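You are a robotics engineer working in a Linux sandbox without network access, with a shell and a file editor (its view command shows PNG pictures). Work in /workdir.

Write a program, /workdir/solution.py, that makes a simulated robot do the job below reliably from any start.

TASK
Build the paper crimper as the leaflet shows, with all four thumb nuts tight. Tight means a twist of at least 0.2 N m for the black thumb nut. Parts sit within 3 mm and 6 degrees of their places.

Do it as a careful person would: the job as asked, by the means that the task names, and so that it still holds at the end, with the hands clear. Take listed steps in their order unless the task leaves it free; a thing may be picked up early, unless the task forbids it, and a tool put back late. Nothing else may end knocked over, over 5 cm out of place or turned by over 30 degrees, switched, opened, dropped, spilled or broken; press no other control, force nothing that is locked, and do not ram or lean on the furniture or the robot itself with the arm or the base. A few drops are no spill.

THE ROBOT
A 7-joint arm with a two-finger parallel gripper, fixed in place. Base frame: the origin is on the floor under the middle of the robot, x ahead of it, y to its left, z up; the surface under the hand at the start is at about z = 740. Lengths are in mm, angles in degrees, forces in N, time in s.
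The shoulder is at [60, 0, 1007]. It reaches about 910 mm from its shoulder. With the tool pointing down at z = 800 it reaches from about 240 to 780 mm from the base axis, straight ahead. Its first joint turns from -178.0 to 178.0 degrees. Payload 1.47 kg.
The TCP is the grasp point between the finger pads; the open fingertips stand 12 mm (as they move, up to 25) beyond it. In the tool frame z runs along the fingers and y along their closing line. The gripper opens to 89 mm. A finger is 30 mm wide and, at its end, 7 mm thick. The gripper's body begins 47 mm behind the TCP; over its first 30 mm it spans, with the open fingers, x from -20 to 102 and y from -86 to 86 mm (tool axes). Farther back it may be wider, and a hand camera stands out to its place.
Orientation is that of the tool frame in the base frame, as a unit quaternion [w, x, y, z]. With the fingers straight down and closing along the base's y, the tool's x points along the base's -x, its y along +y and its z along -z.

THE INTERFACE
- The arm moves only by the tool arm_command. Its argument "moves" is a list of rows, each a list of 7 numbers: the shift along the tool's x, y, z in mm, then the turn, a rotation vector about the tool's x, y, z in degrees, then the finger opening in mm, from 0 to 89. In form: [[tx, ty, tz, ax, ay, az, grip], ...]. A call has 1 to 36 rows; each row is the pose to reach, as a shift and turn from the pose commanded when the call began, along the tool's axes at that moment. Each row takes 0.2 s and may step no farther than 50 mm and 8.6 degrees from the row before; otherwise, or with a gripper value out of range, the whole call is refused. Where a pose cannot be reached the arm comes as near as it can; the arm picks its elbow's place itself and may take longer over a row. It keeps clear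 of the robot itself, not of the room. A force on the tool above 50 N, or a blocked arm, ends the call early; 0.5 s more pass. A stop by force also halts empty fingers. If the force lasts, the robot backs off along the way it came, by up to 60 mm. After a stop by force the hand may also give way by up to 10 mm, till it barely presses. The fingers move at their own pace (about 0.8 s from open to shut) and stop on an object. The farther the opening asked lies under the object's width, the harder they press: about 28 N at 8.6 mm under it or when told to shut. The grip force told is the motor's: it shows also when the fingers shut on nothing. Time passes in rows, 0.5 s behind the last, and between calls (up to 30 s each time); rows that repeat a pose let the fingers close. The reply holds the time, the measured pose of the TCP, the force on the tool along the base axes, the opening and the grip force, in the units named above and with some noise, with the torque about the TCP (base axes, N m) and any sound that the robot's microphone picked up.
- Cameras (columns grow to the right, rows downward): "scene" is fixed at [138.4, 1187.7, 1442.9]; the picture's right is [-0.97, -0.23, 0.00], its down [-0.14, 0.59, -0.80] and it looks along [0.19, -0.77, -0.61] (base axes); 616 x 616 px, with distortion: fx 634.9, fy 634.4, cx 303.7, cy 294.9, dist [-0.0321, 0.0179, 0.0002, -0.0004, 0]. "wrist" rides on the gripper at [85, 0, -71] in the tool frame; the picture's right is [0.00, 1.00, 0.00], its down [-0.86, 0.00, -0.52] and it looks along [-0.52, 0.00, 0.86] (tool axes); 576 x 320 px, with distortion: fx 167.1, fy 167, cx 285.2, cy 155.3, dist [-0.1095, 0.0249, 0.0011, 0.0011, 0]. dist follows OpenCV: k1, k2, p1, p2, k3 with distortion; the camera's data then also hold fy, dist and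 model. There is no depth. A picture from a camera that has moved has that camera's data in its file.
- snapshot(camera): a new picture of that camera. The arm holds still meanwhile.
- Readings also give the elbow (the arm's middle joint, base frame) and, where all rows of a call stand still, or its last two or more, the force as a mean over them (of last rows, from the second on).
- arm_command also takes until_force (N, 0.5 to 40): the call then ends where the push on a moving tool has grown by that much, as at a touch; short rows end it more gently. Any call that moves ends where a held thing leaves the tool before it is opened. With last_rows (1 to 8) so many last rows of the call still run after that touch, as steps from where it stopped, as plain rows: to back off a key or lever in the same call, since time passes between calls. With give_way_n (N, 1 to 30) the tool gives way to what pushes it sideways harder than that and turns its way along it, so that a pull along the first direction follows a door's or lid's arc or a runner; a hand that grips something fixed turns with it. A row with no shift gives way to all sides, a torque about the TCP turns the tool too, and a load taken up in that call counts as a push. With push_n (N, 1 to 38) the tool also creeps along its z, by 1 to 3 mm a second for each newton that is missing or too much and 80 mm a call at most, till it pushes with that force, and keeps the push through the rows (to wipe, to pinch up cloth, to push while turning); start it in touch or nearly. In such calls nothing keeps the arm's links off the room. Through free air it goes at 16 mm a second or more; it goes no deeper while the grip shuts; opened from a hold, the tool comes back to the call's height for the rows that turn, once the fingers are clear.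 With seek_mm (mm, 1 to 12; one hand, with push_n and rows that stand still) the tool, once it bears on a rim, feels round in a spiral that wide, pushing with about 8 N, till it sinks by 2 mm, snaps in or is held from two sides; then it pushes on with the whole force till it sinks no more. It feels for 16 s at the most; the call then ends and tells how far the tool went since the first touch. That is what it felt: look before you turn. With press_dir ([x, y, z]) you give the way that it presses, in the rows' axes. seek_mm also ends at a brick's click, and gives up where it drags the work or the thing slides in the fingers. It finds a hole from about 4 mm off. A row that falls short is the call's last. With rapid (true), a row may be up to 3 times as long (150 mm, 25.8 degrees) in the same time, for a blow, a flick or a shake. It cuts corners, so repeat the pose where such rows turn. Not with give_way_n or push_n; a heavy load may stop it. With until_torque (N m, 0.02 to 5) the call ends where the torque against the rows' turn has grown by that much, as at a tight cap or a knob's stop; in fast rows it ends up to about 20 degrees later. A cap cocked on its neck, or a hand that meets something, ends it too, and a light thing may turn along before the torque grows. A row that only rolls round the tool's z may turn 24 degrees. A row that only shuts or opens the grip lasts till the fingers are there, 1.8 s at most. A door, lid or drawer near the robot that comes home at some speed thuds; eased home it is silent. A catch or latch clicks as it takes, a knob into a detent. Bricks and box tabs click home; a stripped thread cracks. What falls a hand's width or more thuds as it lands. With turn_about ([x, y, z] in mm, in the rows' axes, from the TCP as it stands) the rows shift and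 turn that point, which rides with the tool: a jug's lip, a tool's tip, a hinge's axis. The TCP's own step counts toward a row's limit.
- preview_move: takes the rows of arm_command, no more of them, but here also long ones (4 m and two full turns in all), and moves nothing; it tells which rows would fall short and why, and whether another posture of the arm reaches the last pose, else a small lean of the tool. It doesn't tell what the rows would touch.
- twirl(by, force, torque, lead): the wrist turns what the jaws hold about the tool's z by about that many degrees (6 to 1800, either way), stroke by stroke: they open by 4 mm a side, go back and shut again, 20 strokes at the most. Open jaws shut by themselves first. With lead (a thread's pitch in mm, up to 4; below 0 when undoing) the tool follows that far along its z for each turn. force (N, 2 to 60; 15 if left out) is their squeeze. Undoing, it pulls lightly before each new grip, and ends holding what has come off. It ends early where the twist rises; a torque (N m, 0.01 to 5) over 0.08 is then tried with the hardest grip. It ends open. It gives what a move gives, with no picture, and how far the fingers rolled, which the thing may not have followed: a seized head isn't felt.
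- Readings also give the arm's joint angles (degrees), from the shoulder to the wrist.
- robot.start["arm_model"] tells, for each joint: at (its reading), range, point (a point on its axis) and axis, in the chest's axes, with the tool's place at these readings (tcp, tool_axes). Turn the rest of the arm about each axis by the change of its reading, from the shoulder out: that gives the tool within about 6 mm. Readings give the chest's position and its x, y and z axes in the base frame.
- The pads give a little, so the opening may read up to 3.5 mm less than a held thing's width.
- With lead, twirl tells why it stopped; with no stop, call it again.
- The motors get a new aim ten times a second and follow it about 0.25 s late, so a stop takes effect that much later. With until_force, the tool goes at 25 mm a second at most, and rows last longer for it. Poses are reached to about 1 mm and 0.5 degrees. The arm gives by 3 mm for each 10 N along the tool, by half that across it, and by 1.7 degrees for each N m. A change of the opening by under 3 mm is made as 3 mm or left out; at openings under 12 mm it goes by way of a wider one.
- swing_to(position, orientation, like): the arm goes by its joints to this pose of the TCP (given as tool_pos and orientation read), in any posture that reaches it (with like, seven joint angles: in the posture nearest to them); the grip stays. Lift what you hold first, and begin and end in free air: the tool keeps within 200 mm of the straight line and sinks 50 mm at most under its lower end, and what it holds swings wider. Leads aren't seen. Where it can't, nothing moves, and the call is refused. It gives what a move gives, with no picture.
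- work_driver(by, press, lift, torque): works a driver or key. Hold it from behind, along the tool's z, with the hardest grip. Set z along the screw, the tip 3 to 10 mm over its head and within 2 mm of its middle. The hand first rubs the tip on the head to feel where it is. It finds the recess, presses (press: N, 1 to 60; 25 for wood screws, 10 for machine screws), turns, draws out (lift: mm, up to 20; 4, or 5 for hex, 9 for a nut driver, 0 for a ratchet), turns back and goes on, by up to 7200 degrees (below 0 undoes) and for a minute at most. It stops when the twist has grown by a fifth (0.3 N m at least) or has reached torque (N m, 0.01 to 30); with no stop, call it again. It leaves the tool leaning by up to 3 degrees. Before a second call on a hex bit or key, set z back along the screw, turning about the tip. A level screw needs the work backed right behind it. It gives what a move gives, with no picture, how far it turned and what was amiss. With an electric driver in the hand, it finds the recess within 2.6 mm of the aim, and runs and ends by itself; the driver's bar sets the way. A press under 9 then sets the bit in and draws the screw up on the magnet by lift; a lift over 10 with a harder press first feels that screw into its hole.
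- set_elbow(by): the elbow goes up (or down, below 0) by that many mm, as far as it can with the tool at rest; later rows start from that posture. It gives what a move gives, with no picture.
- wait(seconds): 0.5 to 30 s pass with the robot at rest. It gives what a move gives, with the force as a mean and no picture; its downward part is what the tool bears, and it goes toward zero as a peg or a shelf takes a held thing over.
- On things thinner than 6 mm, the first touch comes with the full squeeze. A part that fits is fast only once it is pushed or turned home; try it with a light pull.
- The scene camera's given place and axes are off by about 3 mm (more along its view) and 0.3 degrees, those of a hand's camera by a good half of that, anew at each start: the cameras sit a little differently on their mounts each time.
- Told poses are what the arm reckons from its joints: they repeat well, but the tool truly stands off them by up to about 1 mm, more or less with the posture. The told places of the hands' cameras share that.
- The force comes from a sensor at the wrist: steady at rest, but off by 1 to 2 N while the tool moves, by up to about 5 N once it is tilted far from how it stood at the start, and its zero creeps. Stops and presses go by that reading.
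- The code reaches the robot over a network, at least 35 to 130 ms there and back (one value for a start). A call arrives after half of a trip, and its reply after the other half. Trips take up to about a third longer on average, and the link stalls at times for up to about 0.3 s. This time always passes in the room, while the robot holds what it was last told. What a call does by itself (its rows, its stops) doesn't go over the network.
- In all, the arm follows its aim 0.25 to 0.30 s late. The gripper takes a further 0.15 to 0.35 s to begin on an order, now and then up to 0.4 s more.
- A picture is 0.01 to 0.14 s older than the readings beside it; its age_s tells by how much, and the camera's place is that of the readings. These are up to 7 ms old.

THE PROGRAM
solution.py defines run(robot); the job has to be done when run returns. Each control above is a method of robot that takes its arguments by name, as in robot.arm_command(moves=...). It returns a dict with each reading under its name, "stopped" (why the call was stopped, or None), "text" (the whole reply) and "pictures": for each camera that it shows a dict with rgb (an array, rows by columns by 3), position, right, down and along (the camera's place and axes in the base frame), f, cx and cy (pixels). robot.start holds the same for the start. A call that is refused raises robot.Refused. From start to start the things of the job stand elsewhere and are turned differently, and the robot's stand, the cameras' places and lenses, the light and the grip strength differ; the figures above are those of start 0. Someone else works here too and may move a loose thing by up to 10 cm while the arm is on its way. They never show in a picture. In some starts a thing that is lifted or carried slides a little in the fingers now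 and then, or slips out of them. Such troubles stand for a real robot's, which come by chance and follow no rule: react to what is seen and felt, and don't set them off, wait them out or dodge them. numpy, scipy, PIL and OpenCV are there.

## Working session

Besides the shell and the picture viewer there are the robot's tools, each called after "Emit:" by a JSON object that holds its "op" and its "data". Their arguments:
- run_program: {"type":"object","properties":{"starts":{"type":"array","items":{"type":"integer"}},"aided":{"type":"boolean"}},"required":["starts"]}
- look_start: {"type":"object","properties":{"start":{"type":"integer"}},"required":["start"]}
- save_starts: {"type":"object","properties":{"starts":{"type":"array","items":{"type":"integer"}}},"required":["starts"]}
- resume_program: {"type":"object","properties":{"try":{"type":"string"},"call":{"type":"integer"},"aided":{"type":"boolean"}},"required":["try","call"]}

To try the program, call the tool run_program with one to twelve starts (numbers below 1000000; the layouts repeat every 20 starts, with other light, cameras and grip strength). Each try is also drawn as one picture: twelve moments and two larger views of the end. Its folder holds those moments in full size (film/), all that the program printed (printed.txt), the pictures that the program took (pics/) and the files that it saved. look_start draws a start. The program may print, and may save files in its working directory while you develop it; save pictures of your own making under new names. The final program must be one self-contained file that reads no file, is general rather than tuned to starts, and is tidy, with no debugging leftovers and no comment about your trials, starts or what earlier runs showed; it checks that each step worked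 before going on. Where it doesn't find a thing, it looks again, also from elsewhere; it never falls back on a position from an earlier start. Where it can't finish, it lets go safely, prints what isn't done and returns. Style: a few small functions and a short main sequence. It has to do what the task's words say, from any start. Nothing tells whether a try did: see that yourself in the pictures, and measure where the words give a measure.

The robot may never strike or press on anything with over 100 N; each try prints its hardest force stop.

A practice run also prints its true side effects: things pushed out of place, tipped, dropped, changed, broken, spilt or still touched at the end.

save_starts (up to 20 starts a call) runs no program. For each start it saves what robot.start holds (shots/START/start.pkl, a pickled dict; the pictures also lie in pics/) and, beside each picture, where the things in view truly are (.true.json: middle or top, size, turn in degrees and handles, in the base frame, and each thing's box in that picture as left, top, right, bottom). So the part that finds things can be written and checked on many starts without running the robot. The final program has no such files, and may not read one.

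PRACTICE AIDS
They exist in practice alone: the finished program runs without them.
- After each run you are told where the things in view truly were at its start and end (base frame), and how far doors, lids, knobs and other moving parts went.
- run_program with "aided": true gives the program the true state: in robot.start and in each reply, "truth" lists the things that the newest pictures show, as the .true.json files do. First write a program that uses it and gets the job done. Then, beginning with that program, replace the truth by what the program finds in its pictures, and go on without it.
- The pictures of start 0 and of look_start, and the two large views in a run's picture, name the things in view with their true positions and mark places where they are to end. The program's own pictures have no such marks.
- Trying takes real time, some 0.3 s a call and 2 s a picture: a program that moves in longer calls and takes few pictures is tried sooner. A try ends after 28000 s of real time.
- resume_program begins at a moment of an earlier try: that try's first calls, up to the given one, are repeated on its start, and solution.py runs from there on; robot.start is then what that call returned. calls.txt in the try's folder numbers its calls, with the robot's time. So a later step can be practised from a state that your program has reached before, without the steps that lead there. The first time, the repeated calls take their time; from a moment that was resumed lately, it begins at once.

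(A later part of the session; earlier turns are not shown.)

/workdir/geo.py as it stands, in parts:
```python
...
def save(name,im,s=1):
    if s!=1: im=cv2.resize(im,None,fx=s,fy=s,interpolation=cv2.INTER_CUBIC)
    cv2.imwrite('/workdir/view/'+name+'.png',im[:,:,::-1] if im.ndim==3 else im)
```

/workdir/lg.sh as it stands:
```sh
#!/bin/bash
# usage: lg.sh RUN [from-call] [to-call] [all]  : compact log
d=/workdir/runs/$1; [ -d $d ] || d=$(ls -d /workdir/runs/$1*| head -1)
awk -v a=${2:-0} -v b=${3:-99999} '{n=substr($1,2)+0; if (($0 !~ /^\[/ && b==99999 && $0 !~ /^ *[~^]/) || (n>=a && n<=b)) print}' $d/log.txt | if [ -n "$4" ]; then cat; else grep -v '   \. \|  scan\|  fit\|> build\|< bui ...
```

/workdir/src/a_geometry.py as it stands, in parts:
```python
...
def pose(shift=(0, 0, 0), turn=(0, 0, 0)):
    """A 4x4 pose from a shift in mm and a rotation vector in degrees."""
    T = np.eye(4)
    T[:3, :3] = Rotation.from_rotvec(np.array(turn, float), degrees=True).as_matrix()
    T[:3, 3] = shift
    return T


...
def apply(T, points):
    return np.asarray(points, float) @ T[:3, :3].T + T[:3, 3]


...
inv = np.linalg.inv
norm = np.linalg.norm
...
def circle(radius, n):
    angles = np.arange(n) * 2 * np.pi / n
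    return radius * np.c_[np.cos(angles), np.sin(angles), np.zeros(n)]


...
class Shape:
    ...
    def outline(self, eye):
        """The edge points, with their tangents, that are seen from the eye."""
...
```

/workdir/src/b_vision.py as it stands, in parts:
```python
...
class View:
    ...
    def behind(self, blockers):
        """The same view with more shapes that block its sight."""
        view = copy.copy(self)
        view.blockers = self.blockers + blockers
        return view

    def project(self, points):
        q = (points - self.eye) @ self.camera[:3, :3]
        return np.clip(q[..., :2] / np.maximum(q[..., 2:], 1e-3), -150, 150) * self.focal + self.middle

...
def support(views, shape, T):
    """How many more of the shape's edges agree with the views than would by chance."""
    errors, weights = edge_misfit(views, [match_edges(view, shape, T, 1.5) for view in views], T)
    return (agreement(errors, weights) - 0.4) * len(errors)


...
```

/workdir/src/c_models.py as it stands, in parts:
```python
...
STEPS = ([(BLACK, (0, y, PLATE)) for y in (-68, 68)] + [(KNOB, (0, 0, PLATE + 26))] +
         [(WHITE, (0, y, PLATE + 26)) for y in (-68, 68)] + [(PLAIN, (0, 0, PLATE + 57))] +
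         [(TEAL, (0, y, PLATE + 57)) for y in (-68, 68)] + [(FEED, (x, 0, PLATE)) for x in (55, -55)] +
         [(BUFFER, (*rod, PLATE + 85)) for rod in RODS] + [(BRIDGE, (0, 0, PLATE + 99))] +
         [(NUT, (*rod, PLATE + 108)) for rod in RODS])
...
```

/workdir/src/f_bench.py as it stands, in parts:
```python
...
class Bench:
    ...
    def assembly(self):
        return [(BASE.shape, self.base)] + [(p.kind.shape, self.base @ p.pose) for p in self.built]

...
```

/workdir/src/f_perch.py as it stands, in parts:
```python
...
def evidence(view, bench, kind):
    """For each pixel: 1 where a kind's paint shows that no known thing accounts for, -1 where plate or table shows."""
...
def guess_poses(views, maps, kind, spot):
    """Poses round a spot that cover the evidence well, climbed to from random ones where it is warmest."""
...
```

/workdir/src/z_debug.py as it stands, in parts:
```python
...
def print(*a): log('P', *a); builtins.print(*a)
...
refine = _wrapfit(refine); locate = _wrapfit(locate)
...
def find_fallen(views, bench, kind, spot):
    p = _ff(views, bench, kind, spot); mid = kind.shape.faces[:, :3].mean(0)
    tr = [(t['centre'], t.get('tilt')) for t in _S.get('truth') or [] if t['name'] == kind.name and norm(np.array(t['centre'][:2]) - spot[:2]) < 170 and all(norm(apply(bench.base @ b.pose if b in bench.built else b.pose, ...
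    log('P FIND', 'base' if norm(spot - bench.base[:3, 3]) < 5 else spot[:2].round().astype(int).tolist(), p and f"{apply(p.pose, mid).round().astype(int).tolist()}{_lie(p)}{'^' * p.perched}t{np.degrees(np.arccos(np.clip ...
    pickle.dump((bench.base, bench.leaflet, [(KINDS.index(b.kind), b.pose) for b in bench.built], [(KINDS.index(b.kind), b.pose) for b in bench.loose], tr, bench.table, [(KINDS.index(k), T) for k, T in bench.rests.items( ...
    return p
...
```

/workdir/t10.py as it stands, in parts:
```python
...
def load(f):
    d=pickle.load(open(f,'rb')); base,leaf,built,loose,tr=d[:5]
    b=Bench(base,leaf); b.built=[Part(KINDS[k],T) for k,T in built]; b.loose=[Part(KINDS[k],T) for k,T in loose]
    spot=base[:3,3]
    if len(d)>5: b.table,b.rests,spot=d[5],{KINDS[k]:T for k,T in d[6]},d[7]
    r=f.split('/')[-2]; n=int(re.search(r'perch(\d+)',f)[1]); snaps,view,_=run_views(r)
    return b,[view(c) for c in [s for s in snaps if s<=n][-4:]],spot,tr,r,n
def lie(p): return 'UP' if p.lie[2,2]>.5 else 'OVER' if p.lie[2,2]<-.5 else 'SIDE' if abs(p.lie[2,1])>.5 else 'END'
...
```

```bash
cd /workdir; python3 sm.py 024_start60 024_start61 024_start64 024_start69 | cut -c1-3000
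```

```text
024_start60 1057 calls 1843s real 2217 [ 0.3 -0.1] <0 drops [2,5,6,7,13,14,15]> SURVEY | 42:blab | 60:blab | 78:knor SURVEY !119:heard: thud! <120 DROP 2 knob roller 0> rec <137 FIND base [430,335,780]@16^t1 true [430,339,780]t3> | 137:whib c3 | 162:whib MOVE25@172 aside | 200:plar BUILD10@210 !212:heard: thud! <213 DROP 5 plain roller 7> rec <230 FIND base None> <245 FIND [412,576] [412,580,756]@16^t0 true [412,581,755]t157> @16 MOVE27@255 aside rec <279 FIND [499,-99] [503,-100,756]@16^t2 true [503,-100,755]t157> @16 c4 | 306:teab <320 DROP 6 teal side block 1> rec <337 FIND base [414,170,751]SIDEt90> SIDE MOVE0@347 aside rec <373 FIND [505,-97] [503,-101,751]SIDEt90 true [504,-100,751]t90> SIDE TURN55@383 aside rec <407 FIND [507,-97] [503,-101,754]t0 true [503,-101,754]t0> SLID@420['[-0.1 0 0 0 -2.7 0 ] q=0.36', '[-0.4 0 4.4 0 -0.2 0 ] q=0.87'] aside rec <455 FIND base None> <471 FIND [507,-73] [504,-76,754]t0 true [504,-76,754]t0> c2 | 494:teab <509 DROP 7 teal side block 0> rec <526 FIND base [430,417,825]^t1 true [430,418,825]t0> | 526:feeb MOVE12@540 aside LEFT@558thud rec <575 FIND [356,534] [350,539,762]t0 true [350,539,762]t0> SLID@590['[ 0.4 0.1 0 0. 0.5 0 ] q=0.23', '[ 0.7 0.1 5.2 0 -0.5 0.1] q=0.77'] aside rec <626 FIND base None> <641 FIND [380,596] [379,575,762]t0 true [380,575,762]t0> | 659:feeb | 679:yelb | 698:yelb MOVE17@708 aside | 734:yelb MOVE24@744 aside | 770:yelb !783:heard: thud! <784 DROP 13 yellow buffer 6> rec <801 FIND base [512,257,762]^t4 true [513,257,761]t0> | 819:crib !831:heard: thud! <832 DROP 14 crimper bridge 5> rec <848 FIND base [286,366,745]t0 true [286,367,744]t0> MOVE3@858 aside rec <883 FIND [280,604] [279,600,745]t0 true [280,600,744]t0> | 902:blan !915:heard: thud! <916 DROP 15 black thumb nut 3> rec <933 FIND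 base [315,332,753]SIDEt90> SIDE MOVE3@943 aside rec <967 FIND [284,550] [282,549,753]SIDEt90> SIDE TURN55@979 aside rec <1004 FIND [282,552] [282,551,749]^t25> MOVE3@1014 aside rec <1039 FIND [282,552] [280,550,749]t0> <1056 Stopped: DEV END. Not done: black thumb nut>

024_start61 1095 calls 1949s real 2231 [-0.1 0.6] <0 drops [0,1,3,6,8,14,15]> SURVEY | 44:blab <59 DROP 0 black side block 0> rec <76 FIND base [532,-214,879]^t15 true [532,-214,879]t15> MOVE0@86 aside rec <109 FIND [481,178] [479,176,753]t0 true [480,176,753]t0> c1 | 130:blab !144:heard: thud! <145 DROP 1 black side block 6> rec <161 FIND base [476,-237,767]OVER^t178 true [477,-237,767]t180> OVER TURN55@172 aside rec <197 FIND [475,166] [479,171,751]SIDE^t92 true [531,250,751]t90> SIDE MISS@200 rec <219 FIND base None> <235 FIND [449,-802] None> <257 FIND [539,244] [531,250,751]SIDEt90 true [531,250,751]t90> SIDE TURN55@268 aside rec <293 FIND [531,276] [528,275,753]t0 true [529,274,753]t0> | 312:knor | 330:whib !344:heard: thud! <345 DROP 3 white side block 4> rec <361 FIND base [401,-221,763]^t11 true [401,-220,763]t12> c7 | 396:whib | 416:plar | 435:teab !447:heard: thud! <448 DROP 6 teal side block 3> rec <464 FIND base [485,-348,753]SIDE^t109> SIDE MISS@473 rec <490 FIND [486,-348] [485,-350,751]SIDEt90 true [486,-350,751]t90> SIDE MOVE0@501 aside rec <525 FIND [456,-372] [455,-375,751]SIDEt90 true [456,-375,751]t90> SIDE TURN55@536 aside rec <560 FIND [456,-370] [454,-375,754]t0 true [455,-375,754]t0> c2 | 583:teab LEFT@594 rec <610 FIND [493,28] [491,29,751]SIDEt90 true [491,29,751]t90> SIDE MOVE0@620 aside rec <643 FIND [479,152] [479,151,751]SIDEt90 true [479,150,751]t90> SIDE TURN55@655 aside rec <679 FIND [483,150] [479,150,754]t0 true [479,149,754]t0> | 697:feeb !710:heard: thud! <711 DROP 8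 feed block 4> rec <727 FIND base [371,-135,766]SIDEt90 true [371,-135,766]t90> SIDE TURN55@738 aside rec <763 FIND [444,-356] [452,-352,762]t0 true [452,-352,762]t0> c2 | 786:feeb | 804:yelb | 822:yelb | 840:yelb | 858:yelb | 877:crib !889:heard: thud! <890 DROP 14 crimper bridge 7> rec <906 FIND base [366,-294,745]t0> | 925:blan !937:heard: thud, thud, thud, thud! <938 DROP 15 black thumb nut 13> rec <955 FIND base None> <974 FIND [413,-820] None> <991 FIND [487,-26] None> <1003 FIND [545,42] None> <1024 FIND [544,-266] None> <1044 FIND [451,518] None> <1059 FIND [594,534] None> <1077 FIND [741,510] None> <1094 Stopped: DEV END. Not done: black thumb nut>

024_start64 1087 calls 1929s real 2256 [-0.7 -0.5] <0 drops [0,1,2,3,12,14,15]> SURVEY | 43:blab MOVE18@53 aside LEFT@72 <76 DROP 0 black side block 0> rec <92 FIND base None> <106 FIND [554,-144] None> <119 FIND [453,312] [451,304,753]t0 true [450,304,753]t0> | 137:blab MOVE7@147 aside rec <172 FIND [533,-348] [530,-351,753]t0 true [530,-351,753]t0> <186 DROP 1 black side block 8> rec <203 FIND base None> <216 FIND [498,-110] [495,-113,751]SIDEt90 true [494,-113,751]t90> SIDE MOVE3@232 aside rec <257 FIND [531,-348] [529,-351,751]SIDEt90 true [528,-351,751]t90> SIDE TURN55@268 aside rec <293 FIND [533,-348] [530,-351,753]t0 true [530,-350,753]t0> SLID@307['[ 1.1 0 0. 0 -2. -0.1] q=0.41', '[-0.2 0 3.4 0 -0.6 0.1] q=0.94'] aside rec <344 FIND base None> <361 FIND [533,-352] [530,-351,753]t0 true [529,-351,753]t0> | 380:knor !392:heard: thud! <393 DROP 2 knob roller 7> rec <409 FIND base None> <422 FIND [540,-106] [535,-124,775]@16^t9 true [534,-120,776]t29> @16 c8 | 457:whib <473 DROP 3 white side block 0> rec <489 FIND base [483,28,882]^t15 true [483,29,881]t15> | 508:whib | 528:plar | 546:teab LEFT@557thud rec <575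 FIND [400,-42] [402,-46,754]t0 true [401,-46,754]t0> | 593:teab c2 | 617:feeb SLID@630['[0.1 0 0. 0 0.3 0 ] q=0.25', '[ 0.2 0 6.4 0 -0.5 0.1] q=0.76'] aside SLID@634['[-0.5 0 0 0 -0.5 0 ] q=0.20', '[-0.4 0 7.3 0 -0.4 0 ] q=0.74'] LEFT@660 rec <678 FIND [428,-96] [432,-101,762]t0 true [431,-100,762]t0> c2 | 701:feeb LEFT@712 rec <730 FIND [393,-350] [392,-348,762]t0 true [392,-348,762]t0> c1 | 751:yelb | 770:yelb | 788:yelb !801:heard: thud! <802 DROP 12 yellow buffer 4> rec <818 FIND base [618,44,747]t0 true [617,45,747]t0> | 836:yelb | 855:crib !867:heard: thud! <868 DROP 14 crimper bridge 5> rec <885 FIND base [351,169,751]^t12 true [350,169,752]t11> SLID@898['[ 0.1 0.2 0 0. -2.4 -0.1] q=0.54', '[ 0 0.1 3.6 0 0.1 0.1] q=0.70'] aside rec <934 FIND base None> <947 FIND [351,298] [357,300,745]t0 true [357,300,744]t0> | 966:blan !979:heard: thud! <980 DROP 15 black thumb nut 6> rec <996 FIND base [373,50,749]t0> MOVE17@1010 aside rec <1034 FIND [434,-98] [432,-101,749]^t25> MOVE3@1044 aside rec <1069 FIND [434,-98] [431,-101,749]t0> <1086 Stopped: DEV END. Not done: black thumb nut>

024_start69 1081 calls 1804s real 2479 [-0.5 0.9] <0 drops [0,2,3,4,8,14,15]> SURVEY | 44:blab !57:heard: thud! <58 DROP 0 black side block 1> rec <74 FIND base [579,109,768]^t0 true [579,109,767]t0> MOVE0@84 aside rec <109 FIND [482,-224] [478,-227,753]t0 true [478,-226,753]t0> | 127:blab | 145:knor <159 DROP 2 knob roller 3> rec <175 FIND base [536,30,782]@16^t18 true [534,37,784]t64> @16 SLID@245['[-0.4 0 0 0 0.1 0.1] q=0.37', '[-1.4 -0.1 0.9 0 1.9 0.1] q=0.50'] c28 | 250:whib !262:heard: thud! <263 DROP 3 white side block 5> rec <279 FIND base None> <292 FIND [442,-132] [448,-125,756]t0 true [448,-125,755]t180> MOVE12@308 aside rec <332 FIND [382,-230] [380,-224,757]^t0 true [380,-223,755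]t180> c6 | 363:whib MOVE23@373 aside rec <397 FIND [479,330] [482,325,756]t0 true [482,325,755]t0> !410:heard: thud! <411 DROP 4 white side block 2> rec <427 FIND base [518,252,770]^t1 true [517,252,769]t0> MOVE26@437 aside rec <462 FIND [386,-222] [380,-226,756]t0 true [380,-226,755]t0> | 482:plar | 500:teab c6 | 531:teab c1 | 553:feeb MOVE0@563 aside <585 DROP 8 feed block 2> rec <602 FIND base [651,58,772]^t13 true [651,58,771]t13> MOVE0@612 aside rec <637 FIND [462,-192] [455,-201,763]^t0 true [454,-200,762]t0> MOVE0@647 aside rec <671 FIND [402,-220] [338,-256,763]^t1 true [338,-256,762]t0> MOVE0@681 aside rec <705 FIND [402,-220] [405,-226,762]t0 true [404,-225,762]t0> | 723:feeb | 742:yelb c1 | 763:yelb c1 | 784:yelb c4 | 810:yelb c15 | 860:crib !872:heard: thud! <873 DROP 14 crimper bridge 4> rec <889 FIND base [402,155,752]^t11 true [402,155,752]t11> | 908:blan !922:heard: thud! <923 DROP 15 black thumb nut 8> rec <939 FIND base [616,141,805]^t12 true [617,141,802]t0> MOVE0@949 aside rec <974 FIND [407,352] [407,349,749]SIDE^t55 true [405,349,747]t0> SIDE MISS@977 rec <994 FIND [407,352] [405,349,750]^t32 true [405,349,747]t0> MISS@1003 rec <1021 FIND [409,350] [407,350,749]SIDE^t67 true [405,349,747]t0> SIDE MISS@1024 rec <1042 FIND [407,350] [405,349,749]SIDE^t55 true [405,349,747]t0> SIDE MISS@1046 rec <1063 FIND [409,350] [405,349,749]t0 true [405,349,747]t0> <1080 Stopped: DEV END. Not done: black thumb nut>
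```

```bash
cd /workdir; for s in 62 63 66 65 68 70; do python3 sm.py 024_start$s | python3 -c "
import sys,re
s=sys.stdin.read().split('|'); print(s[0][:60], ' |'.join(x[:60] for x in s[1:-1]),'\n   LAST',s[-1][:1150],'\n')"; done
```

```text
024_start62 1608 calls 2837s real 2544 [-0.6 0.3] <0 drops [  40:blab  | 59:blab MOVE28@70 aside  | 95:knor  | 113:whib MOVE44@123 rec LEFT@124 <141 FIND [840,313] None t 
   LAST  449:whib rec !450:stops so far: 2! !451:stops so far: 2! !452:stops so far: 2! !454:stops so far: 2! !455:stops so far: 2! !457:stops so far: 2! !458:stops so far: 2! !460:stops so far: 2! !461:stops so far: 2! !463:stops so far: 2! !464:stops so far: 2! !465:stops so far: 2! <466 FIND base None> !467:stops so far: 2! !468:stops so far: 2! !470:stops so far: 2! !471:stops so far: 2! !473:stops so far: 2! !474:stops so far: 2! !475:stops so far: 2! !477:stops so far: 2! !478:stops so far: 2! !480:stops so far: 2! !481:stops so far: 2! !482:stops so far: 2! !484:stops so far: 2! !485:stops so far: 2! <486 FIND [848,325] None true [841,311,755]t0> !487:stops so far: 2! !488:stops so far: 2! !490:stops so far: 2! !491:stops so far: 2! !493:stops so far: 2! !494:stops so far: 2! !495:stops so far: 2! !497:stops so far: 2! !498:stops so far: 2! !500:stops so far: 2! !501:stops so far: 2! !503:stops so far: 2! !504:stops so far: 2! !506:stops so far: 2! !507:stops so far: 2! !509:stops so far: 2! !510:stops so far: 2! !511:stops so far: 2! <512 FIND [-15,819] None> !513:stops so far: 2! !514:stops so far: 2! !516:stops so far: 2! !517:sto 

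024_start63 1239 calls 2044s real 1921 [-0.6 0.3] <0 drops [  42:blab c3  | 67:blab  | 86:knor  | 104:whib <120 DROP 3 white side block 0> rec <136 FIND base 
   LAST  245:whib rec <261 FIND base None> <288 FIND [417,584] None true [429,500,777]t90> <308 FIND [417,522] None true [429,500,777]t90> MISS@318 rec <335 FIND base None> <367 FIND [411,566] None true [429,500,777]t90> <389 FIND [413,500] None true [429,500,777]t90> rec <409 FIND [425,500] None true [429,500,777]t90> <421 FIND base None> rec <466 FIND [419,486] None true [429,500,777]t90> <478 FIND base None> <503 FIND [409,592] None true [429,500,777]t90> rec <537 FIND [427,472] None true [429,500,777]t90> <549 FIND base None> <581 FIND [403,568] None true [429,500,777]t90> rec <610 FIND [419,500] None true [429,500,777]t90> <622 FIND base None> rec <667 FIND [425,486] None true [429,500,777]t90> <679 FIND base None> <706 FIND [417,584] None true [429,500,777]t90> rec <736 FIND [429,478] None true [429,500,777]t90> <748 FIND base None> <780 FIND [411,566] None true [429,500,777]t90> rec <809 FIND [425,500] None true [429,500,777]t90> <821 FIND base None> rec <866 FIND [419,486] None true [429,500,777]t90> <878 FIND base None> <903 FIND [411,592] None true [429,500,777]t90> rec <937 FIND [427,474] None true [429,500,777]t90> <949 FIND bas 

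024_start66 1580 calls 2771s real 2570 [-0.2 0.1] <0 drops [  41:blab !55:heard: thud! <56 DROP 0 black side block 6> rec | 126:blab MOVE32@136 aside rec <161 FIND [181,571] [180,569, | 184:knor !197:heard: thud! <198 DROP 2 knob roller 1> rec < | 233:whib MISS@243 !255:heard: thud! <256 DROP 3 white side  
   LAST  366:whib rec <384 FIND base None> <408 FIND [209,566] [223,555,751]SIDEt90 true [223,555,751]t90> SIDE MOVE0@418 aside rec <443 FIND [176,570] [180,569,751]SIDEt90 true [180,570,751]t90> SIDE TURN55@454 aside rec <480 FIND [150,563] None true [145,569,755]t0> <493 FIND base None> <529 FIND [-61,776] None> <545 FIND [49,887] None> rec <563 FIND [131,561] None true [145,569,755]t0> <578 FIND [-50,791] None> <591 FIND base None> rec <634 FIND [142,567] None true [145,569,755]t0> <647 FIND base None> <683 FIND [-61,771] None> <699 FIND [19,857] None> rec <717 FIND [39,863] None> <730 FIND base None> <760 FIND [124,580] None true [145,569,755]t0> <780 FIND [-77,761] None> rec <800 FIND [141,571] None true [145,569,755]t0> <813 FIND base None> <828 FIND [22,863] None> <865 FIND [-64,776] None> rec <885 FIND [142,567] None true [145,569,755]t0> <898 FIND base None> <936 FIND [-78,754] None> <952 FIND [7,844] None> rec <970 FIND [17,857] None> <983 FIND base None> <1013 FIND [123,578] None true [145,569,755]t0> <1032 FIND [-60,778] None> rec <1054 FIND [138,569] None true [145,569,755]t0> <1067 FIND base None> <1082 FIND [38,875] None> <11 

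024_start65 997 calls 1594s real 1576 [-0.6 0. ] <0 drops [1  42:blab MISS@51  | 69:blab !82:heard: thud! <83 DROP 1 black side block 8> rec | 225:knor !240:heard: thud! <241 DROP 2 knob roller 0> rec < | 259:whib  | 279:whib !291:heard: thud, thud! <292 DROP 4 white side blo 
   LAST  378:plar BUILD10@388 !392:heard: thud! <393 DROP 5 plain roller 0> rec <409 FIND base None true [584,201,814]t27> MISS@438 rec <455 FIND base None true [584,201,814]t27> rec <498 FIND base None true [584,201,814]t27> rec <541 FIND base None true [584,201,814]t27> rec <584 FIND base None true [584,201,814]t27> rec <627 FIND base None true [584,201,814]t27> rec <670 FIND base None true [584,201,814]t27> rec <713 FIND base None true [584,201,814]t27> rec <756 FIND base None true [584,201,814]t27> rec <799 FIND base None true [584,201,814]t27> rec <842 FIND base None true [584,201,814]t27> rec <885 FIND base None true [584,201,814]t27> rec <928 FIND base None true [584,201,814]t27> rec <971 FIND base None true [584,201,814]t27> <996 Stopped: a plain roller could not be built >

 

024_start68 2003 calls 3741s real 3524 [-0.2 -0.5] <0 drops   42:blab !57:heard: thud! <58 DROP 0 black side block 0> rec | 165:blab !179:heard: thud! <180 DROP 1 black side block 0>  | 198:knor MISS@210 !222:heard: thud! <223 DROP 2 knob roller | 273:whib c2  | 296:whib  | 315:plar BUILD10@325  | 333:teab  | 351:teab c5  | 381:feeb MOVE64@391 aside LEFT@410thud rec <428 FIND base N 
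   LAST  534:feeb rec <552 FIND base None true [522,393,775]t90> <567 FIND [504,417] None true [522,393,775]t90> <584 FIND [577,14] None> <598 FIND [501,-427] None> <615 FIND [611,-430] None> rec <652 FIND [530,369] None true [522,393,775]t90> <664 FIND base None true [522,393,775]t90> <682 FIND [567,-404] None> <697 FIND [481,-435] None> <712 FIND [579,8] None> <729 FIND [629,-436] None> <746 FIND [516,477] None true [522,393,775]t90> rec <781 FIND [528,377] None true [522,393,775]t90> <793 FIND base [530,390,781]SIDE^t97 true [522,393,775]t90> SIDE MISS@806 rec <824 FIND [526,381] None true [527,391,775]t90> <836 FIND base None true [527,391,775]t90> <853 FIND [581,14] None> <867 FIND [483,-427] None> <884 FIND [591,-430] None> rec <921 FIND [536,367] None true [527,391,775]t90> <933 FIND base None true [527,391,775]t90> <951 FIND [589,-404] None> <966 FIND [577,10] None> <980 FIND [503,-435] None> <996 FIND [655,-436] None> <1013 FIND [506,475] None true [527,391,775]t90> rec <1047 FIND [530,375] None true [527,391,775]t90> <1059 FIND base None true [527,391,775]t90> <1076 FIND [581,26] None> <1090 FIND [483,-431] None> <1107 FIND [557,- 

024_start70 2122 calls 3482s real 4148 [-0.4 -0.3] <0 drops   41:blab !54:heard: thud! <55 DROP 0 black side block 8> rec | 160:blab  | 180:knor  | 198:whib  | 218:whib rec LEFT@230 <246 FIND [427,380] [429,384,756]t0 t | 265:plar !277:heard: thud! <278 DROP 5 plain roller 7> rec  | 610:teab MOVE20@620 aside <642 DROP 6 teal side block 3> re | 783:teab c1  | 805:feeb c2  | 828:feeb <843 DROP 9 feed block 3> rec <859 FIND base [455, | 877:yelb !889:heard: thud, thud! <890 DROP 10 yellow buffer | 967:yelb rec <983 FIND base None> <998 FIND [585,370] None> | 1042:yelb rec <1058 FIND base None> <1073 FIND [591,374] No 
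   LAST  1133:yelb rec <1149 FIND base None> <1164 FIND [587,368] None> <1197 FIND [576,-132] None> rec <1219 FIND base None> <1235 FIND [576,-134] None> <1262 FIND [585,368] None> rec <1290 FIND base None> <1303 FIND [578,-152] None> <1326 FIND [591,372] None> rec <1360 FIND base None> <1396 FIND [582,-128] None> rec <1421 FIND base None> <1452 FIND [587,368] None> <1476 FIND [572,-156] None> rec <1493 FIND base None> rec <1537 FIND base None> <1561 FIND [583,368] None> <1585 FIND [576,-134] None> rec <1607 FIND base None> <1636 FIND [580,-126] None> <1651 FIND [585,368] None> rec <1679 FIND base None> <1692 FIND [578,-152] None> <1715 FIND [581,372] None> rec <1749 FIND base None> <1773 FIND [583,370] None> <1798 FIND [582,-128] None> rec <1823 FIND base None> <1854 FIND [587,368] None> rec <1881 FIND base None> <1894 FIND [576,-146] None> rec <1938 FIND base None> <1962 FIND [585,368] None> <1987 FIND [576,-130] None> rec <2010 FIND base None> <2040 FIND [583,368] None> <2063 FIND [578,-150] None> rec <2080 FIND base None> <2103 FIND [589,362] None> <2121 Stopped: a yellow buffer could not be built>

 
```

```bash
cd /workdir; grep -n "stops so far" runs/024_start62/log.txt | grep "stopped\|blocked" | cut -c1-420 | head -4; W=150 ./lg.sh 024_start62 113 125 all | grep -v " scan" | cut -c1-200 | head -30; cat > t12.py <<'E'
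"""t12.py RUN:call ... : pictures + evidence for one find_fallen case"""
from t10 import *
rows=[]
for a in sys.argv[1:]:
    r,n=a.split(':'); b,vs,spot,tr,r,n=load(f'/workdir/runs/{r}/perch{n}.pkl'); K=STEPS[len(b.built)][0]
    p=find_fallen(vs,b,K,spot); at=np.array(tr[0][0]) if tr else spot
    print(a,K.name,'true',tr,'found',p and (p.pose[:3,3].round(),lie(p),p.perched),'loose near',[(q.kind.name,q.pose[:2,3].round().tolist()) for q in b.loose if norm(q.pose[:2,3]-at[:2])<100])
    t1,t2=[],[]
    for v in vs:
        m=evidence(v,b,K); im=v.rgb.clip(0,255).astype(np.uint8); mm=np.dstack([m.clip(0,1)*255,(-m).clip(0,1)*90,(-m).clip(0,1)*90]).astype(np.uint8)
        u=v.project(at).clip(0,[655,399]).astype(int); S=1.25
        for out,x in ((t1,im),(t2,mm)):
            x=cv2.resize(x,None,fx=S,fy=S,interpolation=cv2.INTER_CUBIC)
            if p and out is t2:
                for w in v.project(apply(p.pose,K.shape.outline(apply(inv(p.pose),v.eye))[0])): cv2.circle(x,tuple(np.round((w+.5)*S-.5).astype(int).clip(-999,9999).tolist()),0,(255,255,255),-1)
            y0,x0=int(u[1]*S),int(u[0]*S); out.append(np.pad(x,((78,78),(78,78),(0,0)))[y0:y0+156,x0:x0+156])
    rows.append(np.hstack(t1+t2))
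Image.fromarray(np.vstack(rows)).save('view/p.png')
E
python3 t12.py 024_start62:141 024_start63:308 024_start66:480 024_start65:409 024_start68:567 024_start69:974
```

```text
706:[397 725s]   . arm_c 13 [-146.5, 675.1, 835.3] F [-0.5, 0.0, 0.5] M0.00 g 88.5 0.0 j [108, 60, -1, 47, 1, 73, -33] stops so far: 1 stopped in row 5: the arm was blocked (arm near the robot's body); the commanded pose is now the measured one
707:[399 726s]   . arm_c 22 [-146.2, 675.4, 835.8] F [-0.4, -0.3, 0.3] M-0.01 g 88.5 0.1 j [108, 60, -1, 47, 1, 73, -31] stops so far: 2 stopped in row 3: the arm was blocked (arm near the robot's body); the commanded pose is now the measured one
779:[439 799s]   . arm_c 36 [527.6, 290.3, 905.8] F [-0.5, -0.4, -0.4] M-0.02 g 22.1 28.4 j [42, 19, -12, 104, 5, 58, -16] stops so far: 2 stopped in row 15: the force on the tool changed by as much as was asked; 
785:[442 802s]   . arm_c 27 [528.2, 291.1, 906.1] F [-0.4, -0.4, 0.8] M-0.01 g 22.1 27.4 j [42, 19, -12, 103, 5, 58, -16] stops so far: 2 stopped in row 5: the force on the tool changed by as much as was asked; 
[113 215s] fit knob roller loc (481.0,339.6,781.5 y45.2 t0.0) [ 0.5 0. 1.2 -0. -0. 0.3] q=0.76
[113 215s] < is_seated True 
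[113 215s] < insert True [-0.5 -0.1]
[113 215s] < build None 
[113 215s] > build white
[113 215s] > pick white(818.5,315.5,740.3 y2.6 t0.0)
[113 215s] > choose_grip white(818.5,315.5,740.3 y2.6 t0.0)
[113 215s] < choose_grip white(-2.1,0.0,41.1 y0.0 t30.0) w22 l44 o34 MOVE 
[114 219s] . arm_c 11 [812.2, 313.1, 917.7] F [-0.2, -0.1, 0.0] M0.01 g 33.9 0.1 j [27, 61, -5, 42, -9, 50, 28] 
[115 220s] . arm_c 3 [816.6, 314.3, 876.1] F [-0.3, -0.2, 0.0] M0.01 g 33.9 0.1 j [27, 65, -5, 42, -10, 46, 28] 
[116 220s] fit feed block loc (751.5,-12.7,740.3 y-7.9 t0.0) [ 4.3 9.8 0. 0. 0. -7.9] q=0.15
[116 220s] fit white loc (818.0,316.3,740.3 y1.9 t0.0) [ 2.3 -0.2 -0. 0. -0. 1.9] q=0.74
[116 220s] fit black thumb nut loc (748.3,69.7,740.3 y0.0 t0.0) [-1. -2.8 -0. 0. -0. 0. ] q=0.68
[116 220s] > choose_grip white(818.0,316.3,740.3 y1.9 t0.0)
[116 220s] < choose_grip white(-2.1,0.0,41.1 y0.0 t30.0) w22 l44 o34 MOVE 
[117 224s] . arm_c 6 [816.8, 315.5, 810.0] F [-0.4, -0.4, -0.3] M0.03 g 33.9 0.2 j [27, 70, -6, 43, -10, 39, 31] 
[118 224s] fit white loc (817.8,315.9,740.3 y2.7 t0.0) [-0.2 -0.4 0. -0. -0. 0.8] q=0.70
[119 225s] . arm_c 2 [816.2, 315.3, 804.7] F [0.0, -0.4, 0.1] M0.03 g 33.9 0.1 j [27, 70, -6, 44, -10, 38, 30] 
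[120 227s] . arm_c 6 [815.9, 315.1, 781.8] F [-0.3, -0.2, 0.0] M0.01 g 33.9 0.1 j [27, 73, -6, 43, -10, 37, 31] 
[121 229s] . arm_c 2 [815.9, 315.2, 781.6] F [-0.4, -0.2, 0.1] M0.01 g 22.1 26.7 j [27, 73, -6, 44, -10, 36, 31] 
[122 229s] fit white ref (817.9,314.8,740.6 y2.5 t0.3) [ 0.6 0.2 -0. -0. 0.4 0.1] q=0.72
[123 231s] . arm_c 5 [816.4, 315.1, 817.1] F [-0.1, -0.1, 0.3] M0.00 g 17.6 1.7 j [27, 69, -6, 45, -10, 39, 30] 
[123 231s] < pick white(-2.4,0.2,41.1 y0.1 t29.8) w22 l44 o34 MOVE 
[123 231s] > recover white 2
[123 231s] > look_round 
[124 231s] . arm_c 3 [816.3, 315.0, 817.1] F [-0.2, -0.2, 0.0] M0.01 g 12.0 0.1 j [27, 69, -6, 45, -10, 39, 30] stopped in row 1: the held thing left 
[125 233s] . arm_c 7 [808.7, 311.6, 944.1] F [-0.2, -0.4, -0.5] M0.02 g 12.0 0.0 j [27, 59, -5, 42, -9, 52, 27] 
024_start62:141 white side block true [([841.0, 311.0, 755.0], 0)] found None loose near []
024_start63:308 white side block true [([429.0, 500.0, 777.0], 90)] found None loose near []
024_start66:480 white side block true [([145.0, 569.0, 755.0], 0)] found None loose near []
024_start65:409 plain roller true [([584.0, 201.0, 814.0], 27)] found None loose near []
024_start68:567 feed block true [([522.0, 393.0, 775.0], 90)] found None loose near []
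024_start69:974 black thumb nut true [([405.0, 349.0, 747.0], 0)] found (array([406., 349., 740.]), 'UP', False) loose near []
```

View /workdir/view/p.png

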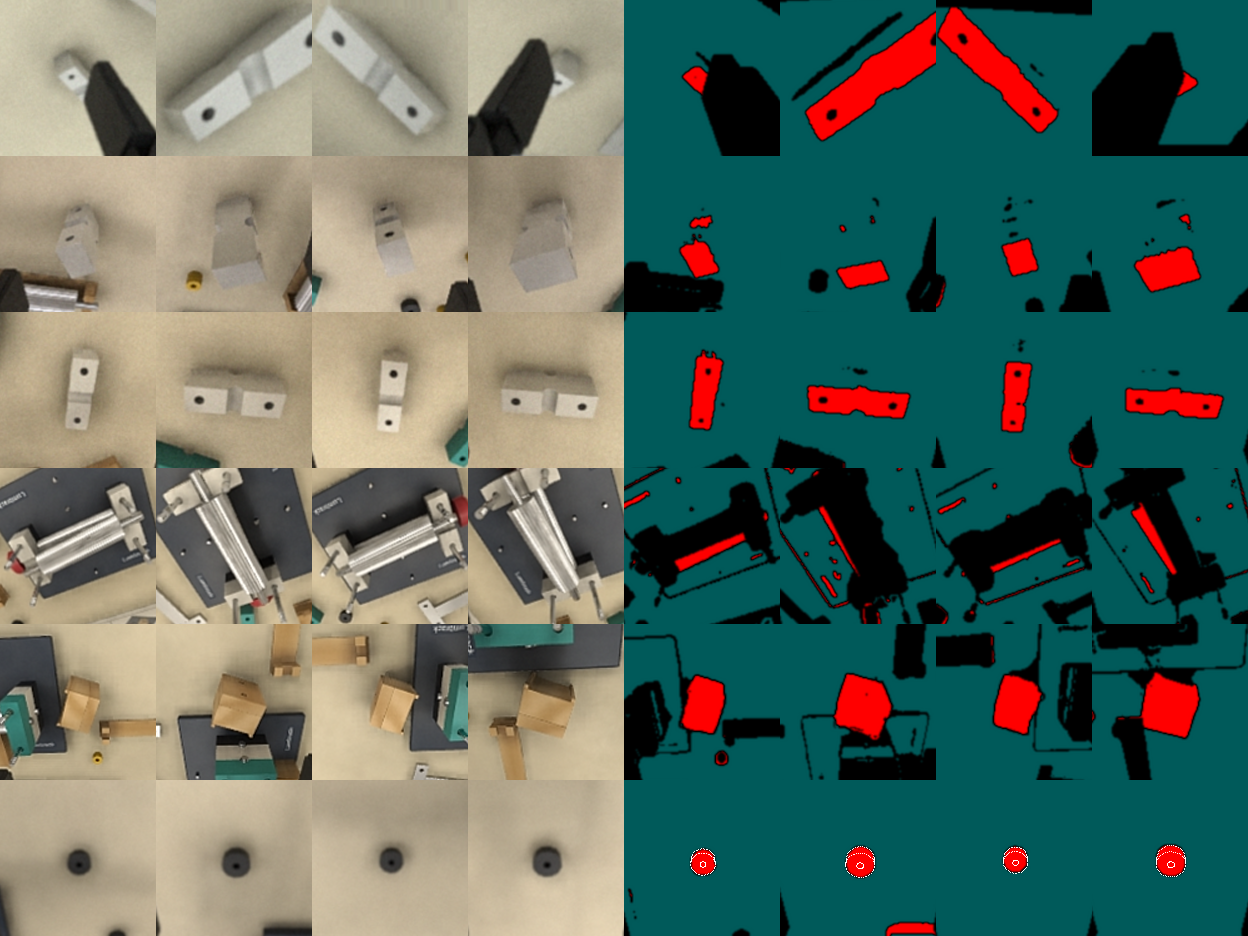

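```bash
cd /workdir; python3 sm.py 024_start70 | python3 -c "
import sys
s=sys.stdin.read().split('|'); print(s[6][:1300]); print(s[11][:500])"; python3 pic.py 024_start70 raw 894 897 900 903 906 909; cat > t13.py <<'E'
from t10 import *
r,n=sys.argv[1].split(':'); b,vs,spot,tr,r,n=load(f'/workdir/runs/{r}/perch{n}.pkl'); K=STEPS[len(b.built)][0]; shape=K.shape
maps=[evidence(v,b,K) for v in vs]; vs=[v.behind(b.assembly()) for v in vs]; middle=pose(shape.faces[:,:3].mean(0)); print(tr)
for T in guess_poses(vs,maps,K,spot)[:int(sys.argv[2])]:
    s=f'{(T@middle)[:3,3].round()} {T[2,:3].round(1)}'
    for sg in (4,2): q,T=refine(vs,shape,T,np.repeat([sg,2*sg],3),T@middle)
    print(s,'->',(T@middle)[:3,3].round(),T[2,:3].round(1),round(q,2),round(support(vs,shape,T)))
E
python3 t13.py 024_start68:567 10
```

```text
 265:plar !277:heard: thud! <278 DROP 5 plain roller 7> rec <294 FIND base None> <309 FIND [698,312] [689,324,756]@16^t1 true [689,324,755]t157> @16 MISS@320 rec <338 FIND [690,328] [689,324,756]@16^t1 true [689,324,755]t157> @16 MISS@349 rec <367 FIND [690,326] [689,324,755]@16^t2 true [689,324,755]t157> @16 MISS@378 rec <396 FIND [690,328] [689,324,755]@16^t1 true [689,324,755]t157> @16 MISS@407 rec <425 FIND [690,326] [689,324,755]@16^t1 true [689,324,755]t157> @16 MISS@436 rec <454 FIND [690,326] [689,324,755]@16^t1 true [689,324,755]t157> @16 MISS@465 rec <483 FIND [690,326] [688,324,755]@16^t0 true [689,324,755]t157> @16 MISS@495 rec <512 FIND [690,326] [688,324,756]@16^t2 true [689,324,755]t157> @16 LEFT@523 rec <540 FIND [684,320] [681,322,756]@16^t2 true [681,321,755]t123> @16 MOVE26@550 aside SLID@553['[-0.9 -0.1 0 0 -2.6 0.1] q=0.60', '[-4.8 0 9.3 0 3. 0 ] q=0.76'] rec <575 FIND [429,528] [430,525,755]@16^t2 true [430,525,755]t127> @16 c8 
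 877:yelb !889:heard: thud, thud! <890 DROP 10 yellow buffer 4> rec <906 FIND base None> <921 FIND [585,370] None> 
[([522.0, 393.0, 775.0], 90)]
[525. 391. 774.] [-0.1  0.1  1. ] -> [525. 391. 772.] [-0.2 -0.   1. ] 0.32 -47
[526. 392. 772.] [0.1 0.  1. ] -> [525. 391. 772.] [0.2 0.  1. ] 0.33 -37
[525. 392. 775.] [ 0.1 -0.   1. ] -> [525. 392. 772.] [ 0.2 -0.1  1. ] 0.29 -69
[525. 391. 776.] [-0.1  0.1  1. ] -> [525. 392. 771.] [-0.2  0.1  1. ] 0.28 -77
[526. 390. 770.] [ 0.1 -0.   1. ] -> [529. 389. 767.] [ 0.1 -0.   1. ] 0.35 -26
[524. 391. 772.] [ 0.1 -0.1  1. ] -> [525. 392. 772.] [ 0.2 -0.   1. ] 0.27 -70
[527. 392. 771.] [0.2 0.  1. ] -> [525. 391. 772.] [0.2 0.  1. ] 0.32 -37
[525. 392. 772.] [-0.2  0.   1. ] -> [525. 391. 772.] [-0.2 -0.   1. ] 0.32 -41
[528. 392. 775.] [-0. -0.  1.] -> [527. 392. 777.] [-0. -0.  1.] 0.28 -79
[524. 394. 775.] [-0.  -0.1  1. ] -> [522. 393. 777.] [-0.1 -0.1  1. ] 0.25 -107
```

View /workdir/view/p.png

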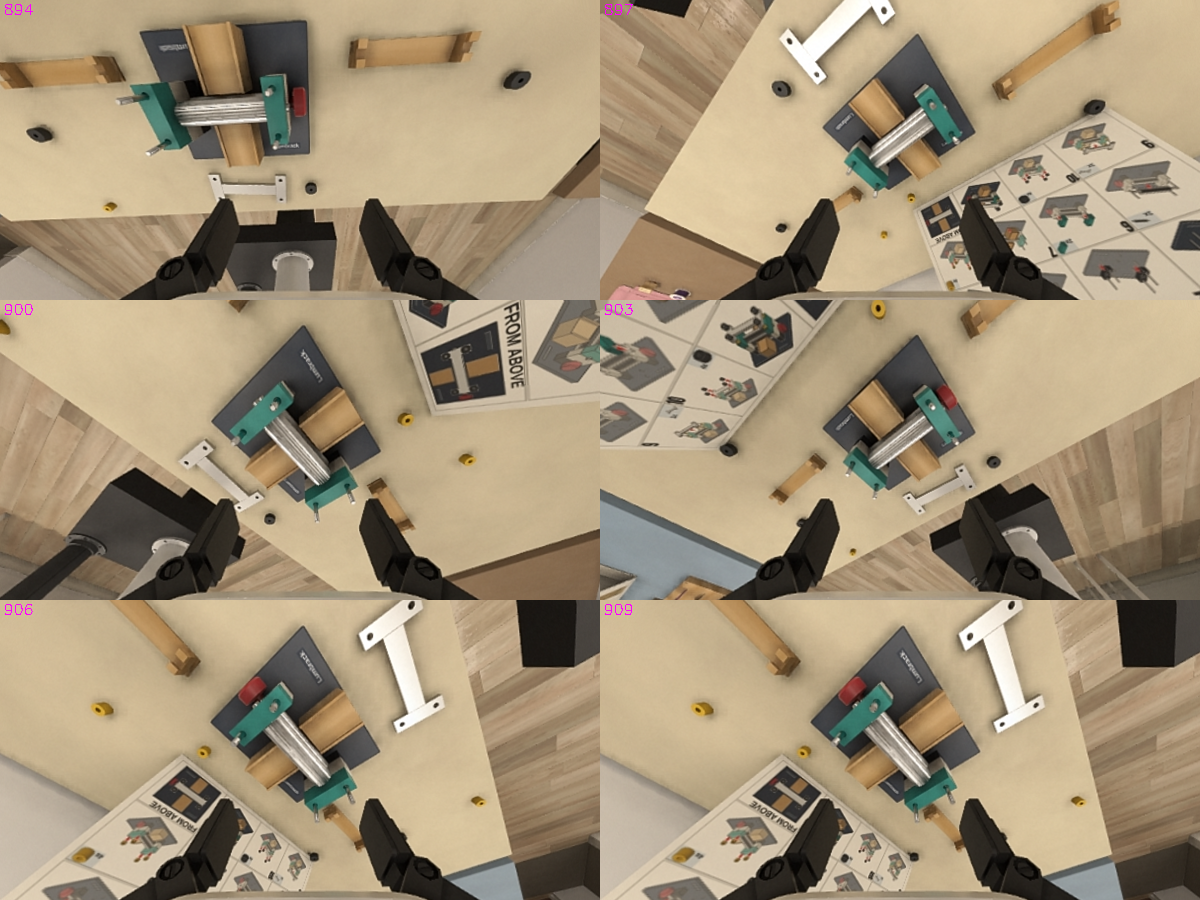

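```bash
cd /workdir; W=170 ./lg.sh 024_start70 310 320 all | grep -v " scan" | cut -c1-200 | tail -16; W=170 ./lg.sh 024_start70 883 890 all | grep " \. " | cut -c1-200;  ls runs/024_start70/film | tail -4; python3 - <<'E'
from pic import *
import glob
fs=sorted(glob.glob('/workdir/runs/024_start70/film/*'))
im=Image.open('/workdir/runs/024_start70/film.png'); print(im.size); im.crop((0,im.size[1]*0.52,im.size[0],im.size[1])).save('view/q.png')
E
python3 pic.py 024_start70 313 315
```

```text
[313 562s] . arm_c 9 [688.7, 324.6, 803.3] F [0.4, -0.3, 0.4] M0.00 g 41.6 0.1 j [19, 62, 18, 51, -18, 69, -80] 
[314 562s] fit plain roller ref (688.8,323.7,755.2 y25.2 t0.7) [-0.1 -0.5 0.1 0.4 0.1 0.6] q=0.74
[315 564s] . arm_c 2 [689.0, 323.8, 796.2] F [0.3, 0.1, 0.2] M0.00 g 41.6 0.0 j [19, 62, 18, 51, -18, 68, -81] 
[316 566s] . arm_c 7 [689.6, 324.6, 778.3] F [0.1, -0.2, 1.3] M0.00 g 41.6 0.4 j [19, 64, 18, 52, -18, 66, -81] stopped in row 7: touch; 
[316 566s] > look_round 
[317 567s] . arm_c 3 [688.4, 323.5, 806.8] F [0.5, 0.0, 0.0] M-0.01 g 41.6 0.1 j [19, 61, 18, 51, -18, 69, -81] 
[318 569s] . arm_c 7 [674.7, 316.8, 945.6] F [0.1, -0.3, 0.7] M-0.01 g 41.6 0.1 j [20, 54, 19, 41, -16, 86, -83] 
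[319 571s] . arm_c 2 [674.8, 316.5, 945.7] F [0.0, 0.0, 0.3] M0.00 g 88.8 0.1 j [20, 54, 19, 41, -16, 86, -83] 
[320 571s] < look_round 
[320 571s] fit crimper bridge loc (355.6,72.0,740.3 y175.7 t0.0) [-0.2 1.5 0. 0. -0. 0.3] q=0.69
[320 571s] fit feed block loc (393.6,222.9,740.3 y109.3 t0.0) [-0.8 2. -0. -0. 0. -0.9] q=0.87
[320 571s] fit teal loc (681.3,401.2,740.3 y115.4 t0.0) [ 0.5 0.2 -0. 0. 0. 0. ] q=1.00
[320 571s] fit yellow buffer loc (679.7,-34.9,740.3 y-6.4 t0.0) [ 1.8 -14.3 0. -0. 0. -6.4] q=1.00
[320 571s] < pick None 
[320 571s] > recover plain roller 3
[320 571s] > look_round 
[883 1537s] . arm_c 2 [417.5, -140.7, 792.3] F [0.1, -0.1, 0.8] M0.00 g 30.4 0.0 j [-16, 3, -5, 147, 0, 30, -7] 
[884 1539s] . arm_c 7 [417.7, -140.9, 768.5] F [0.0, 0.0, 0.8] M0.01 g 30.4 0.1 j [-16, 8, -5, 147, 1, 26, -7] 
[885 1540s] . arm_c 2 [417.7, -140.9, 768.5] F [-0.1, 0.0, 0.9] M0.00 g 16.8 21.1 j [-16, 8, -5, 147, 1, 26, -7] 
[887 1542s] . arm_c 5 [418.0, -141.4, 803.4] F [-0.2, 0.0, 0.4] M0.00 g 16.8 20.9 j [-16, 2, -5, 146, 0, 32, -7] 
[888 1544s] . arm_c 6 [417.7, -140.3, 930.4] F [0.1, 0.1, 0.6] M0.00 g 16.8 20.8 j [-16, -14, -5, 138, -2, 56, -5] 
[889 1546s] . arm_c 5 [486.2, -42.3, 929.5] F [0.1, -0.2, 0.6] M0.00 g 25.9 0.1 j [-8, -5, 3, 129, 0, 57, -3] heard: thud, thud
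[890 1547s] . arm_c 2 [486.3, -42.3, 929.6] F [0.1, -0.1, 0.6] M0.01 g 8.3 0.1 j [-8, -5, 3, 129, 0, 57, -3] 
08_2107s.png
09_2726s.png
10_3022s.png
11_3482s.png
(1280, 1000)
```

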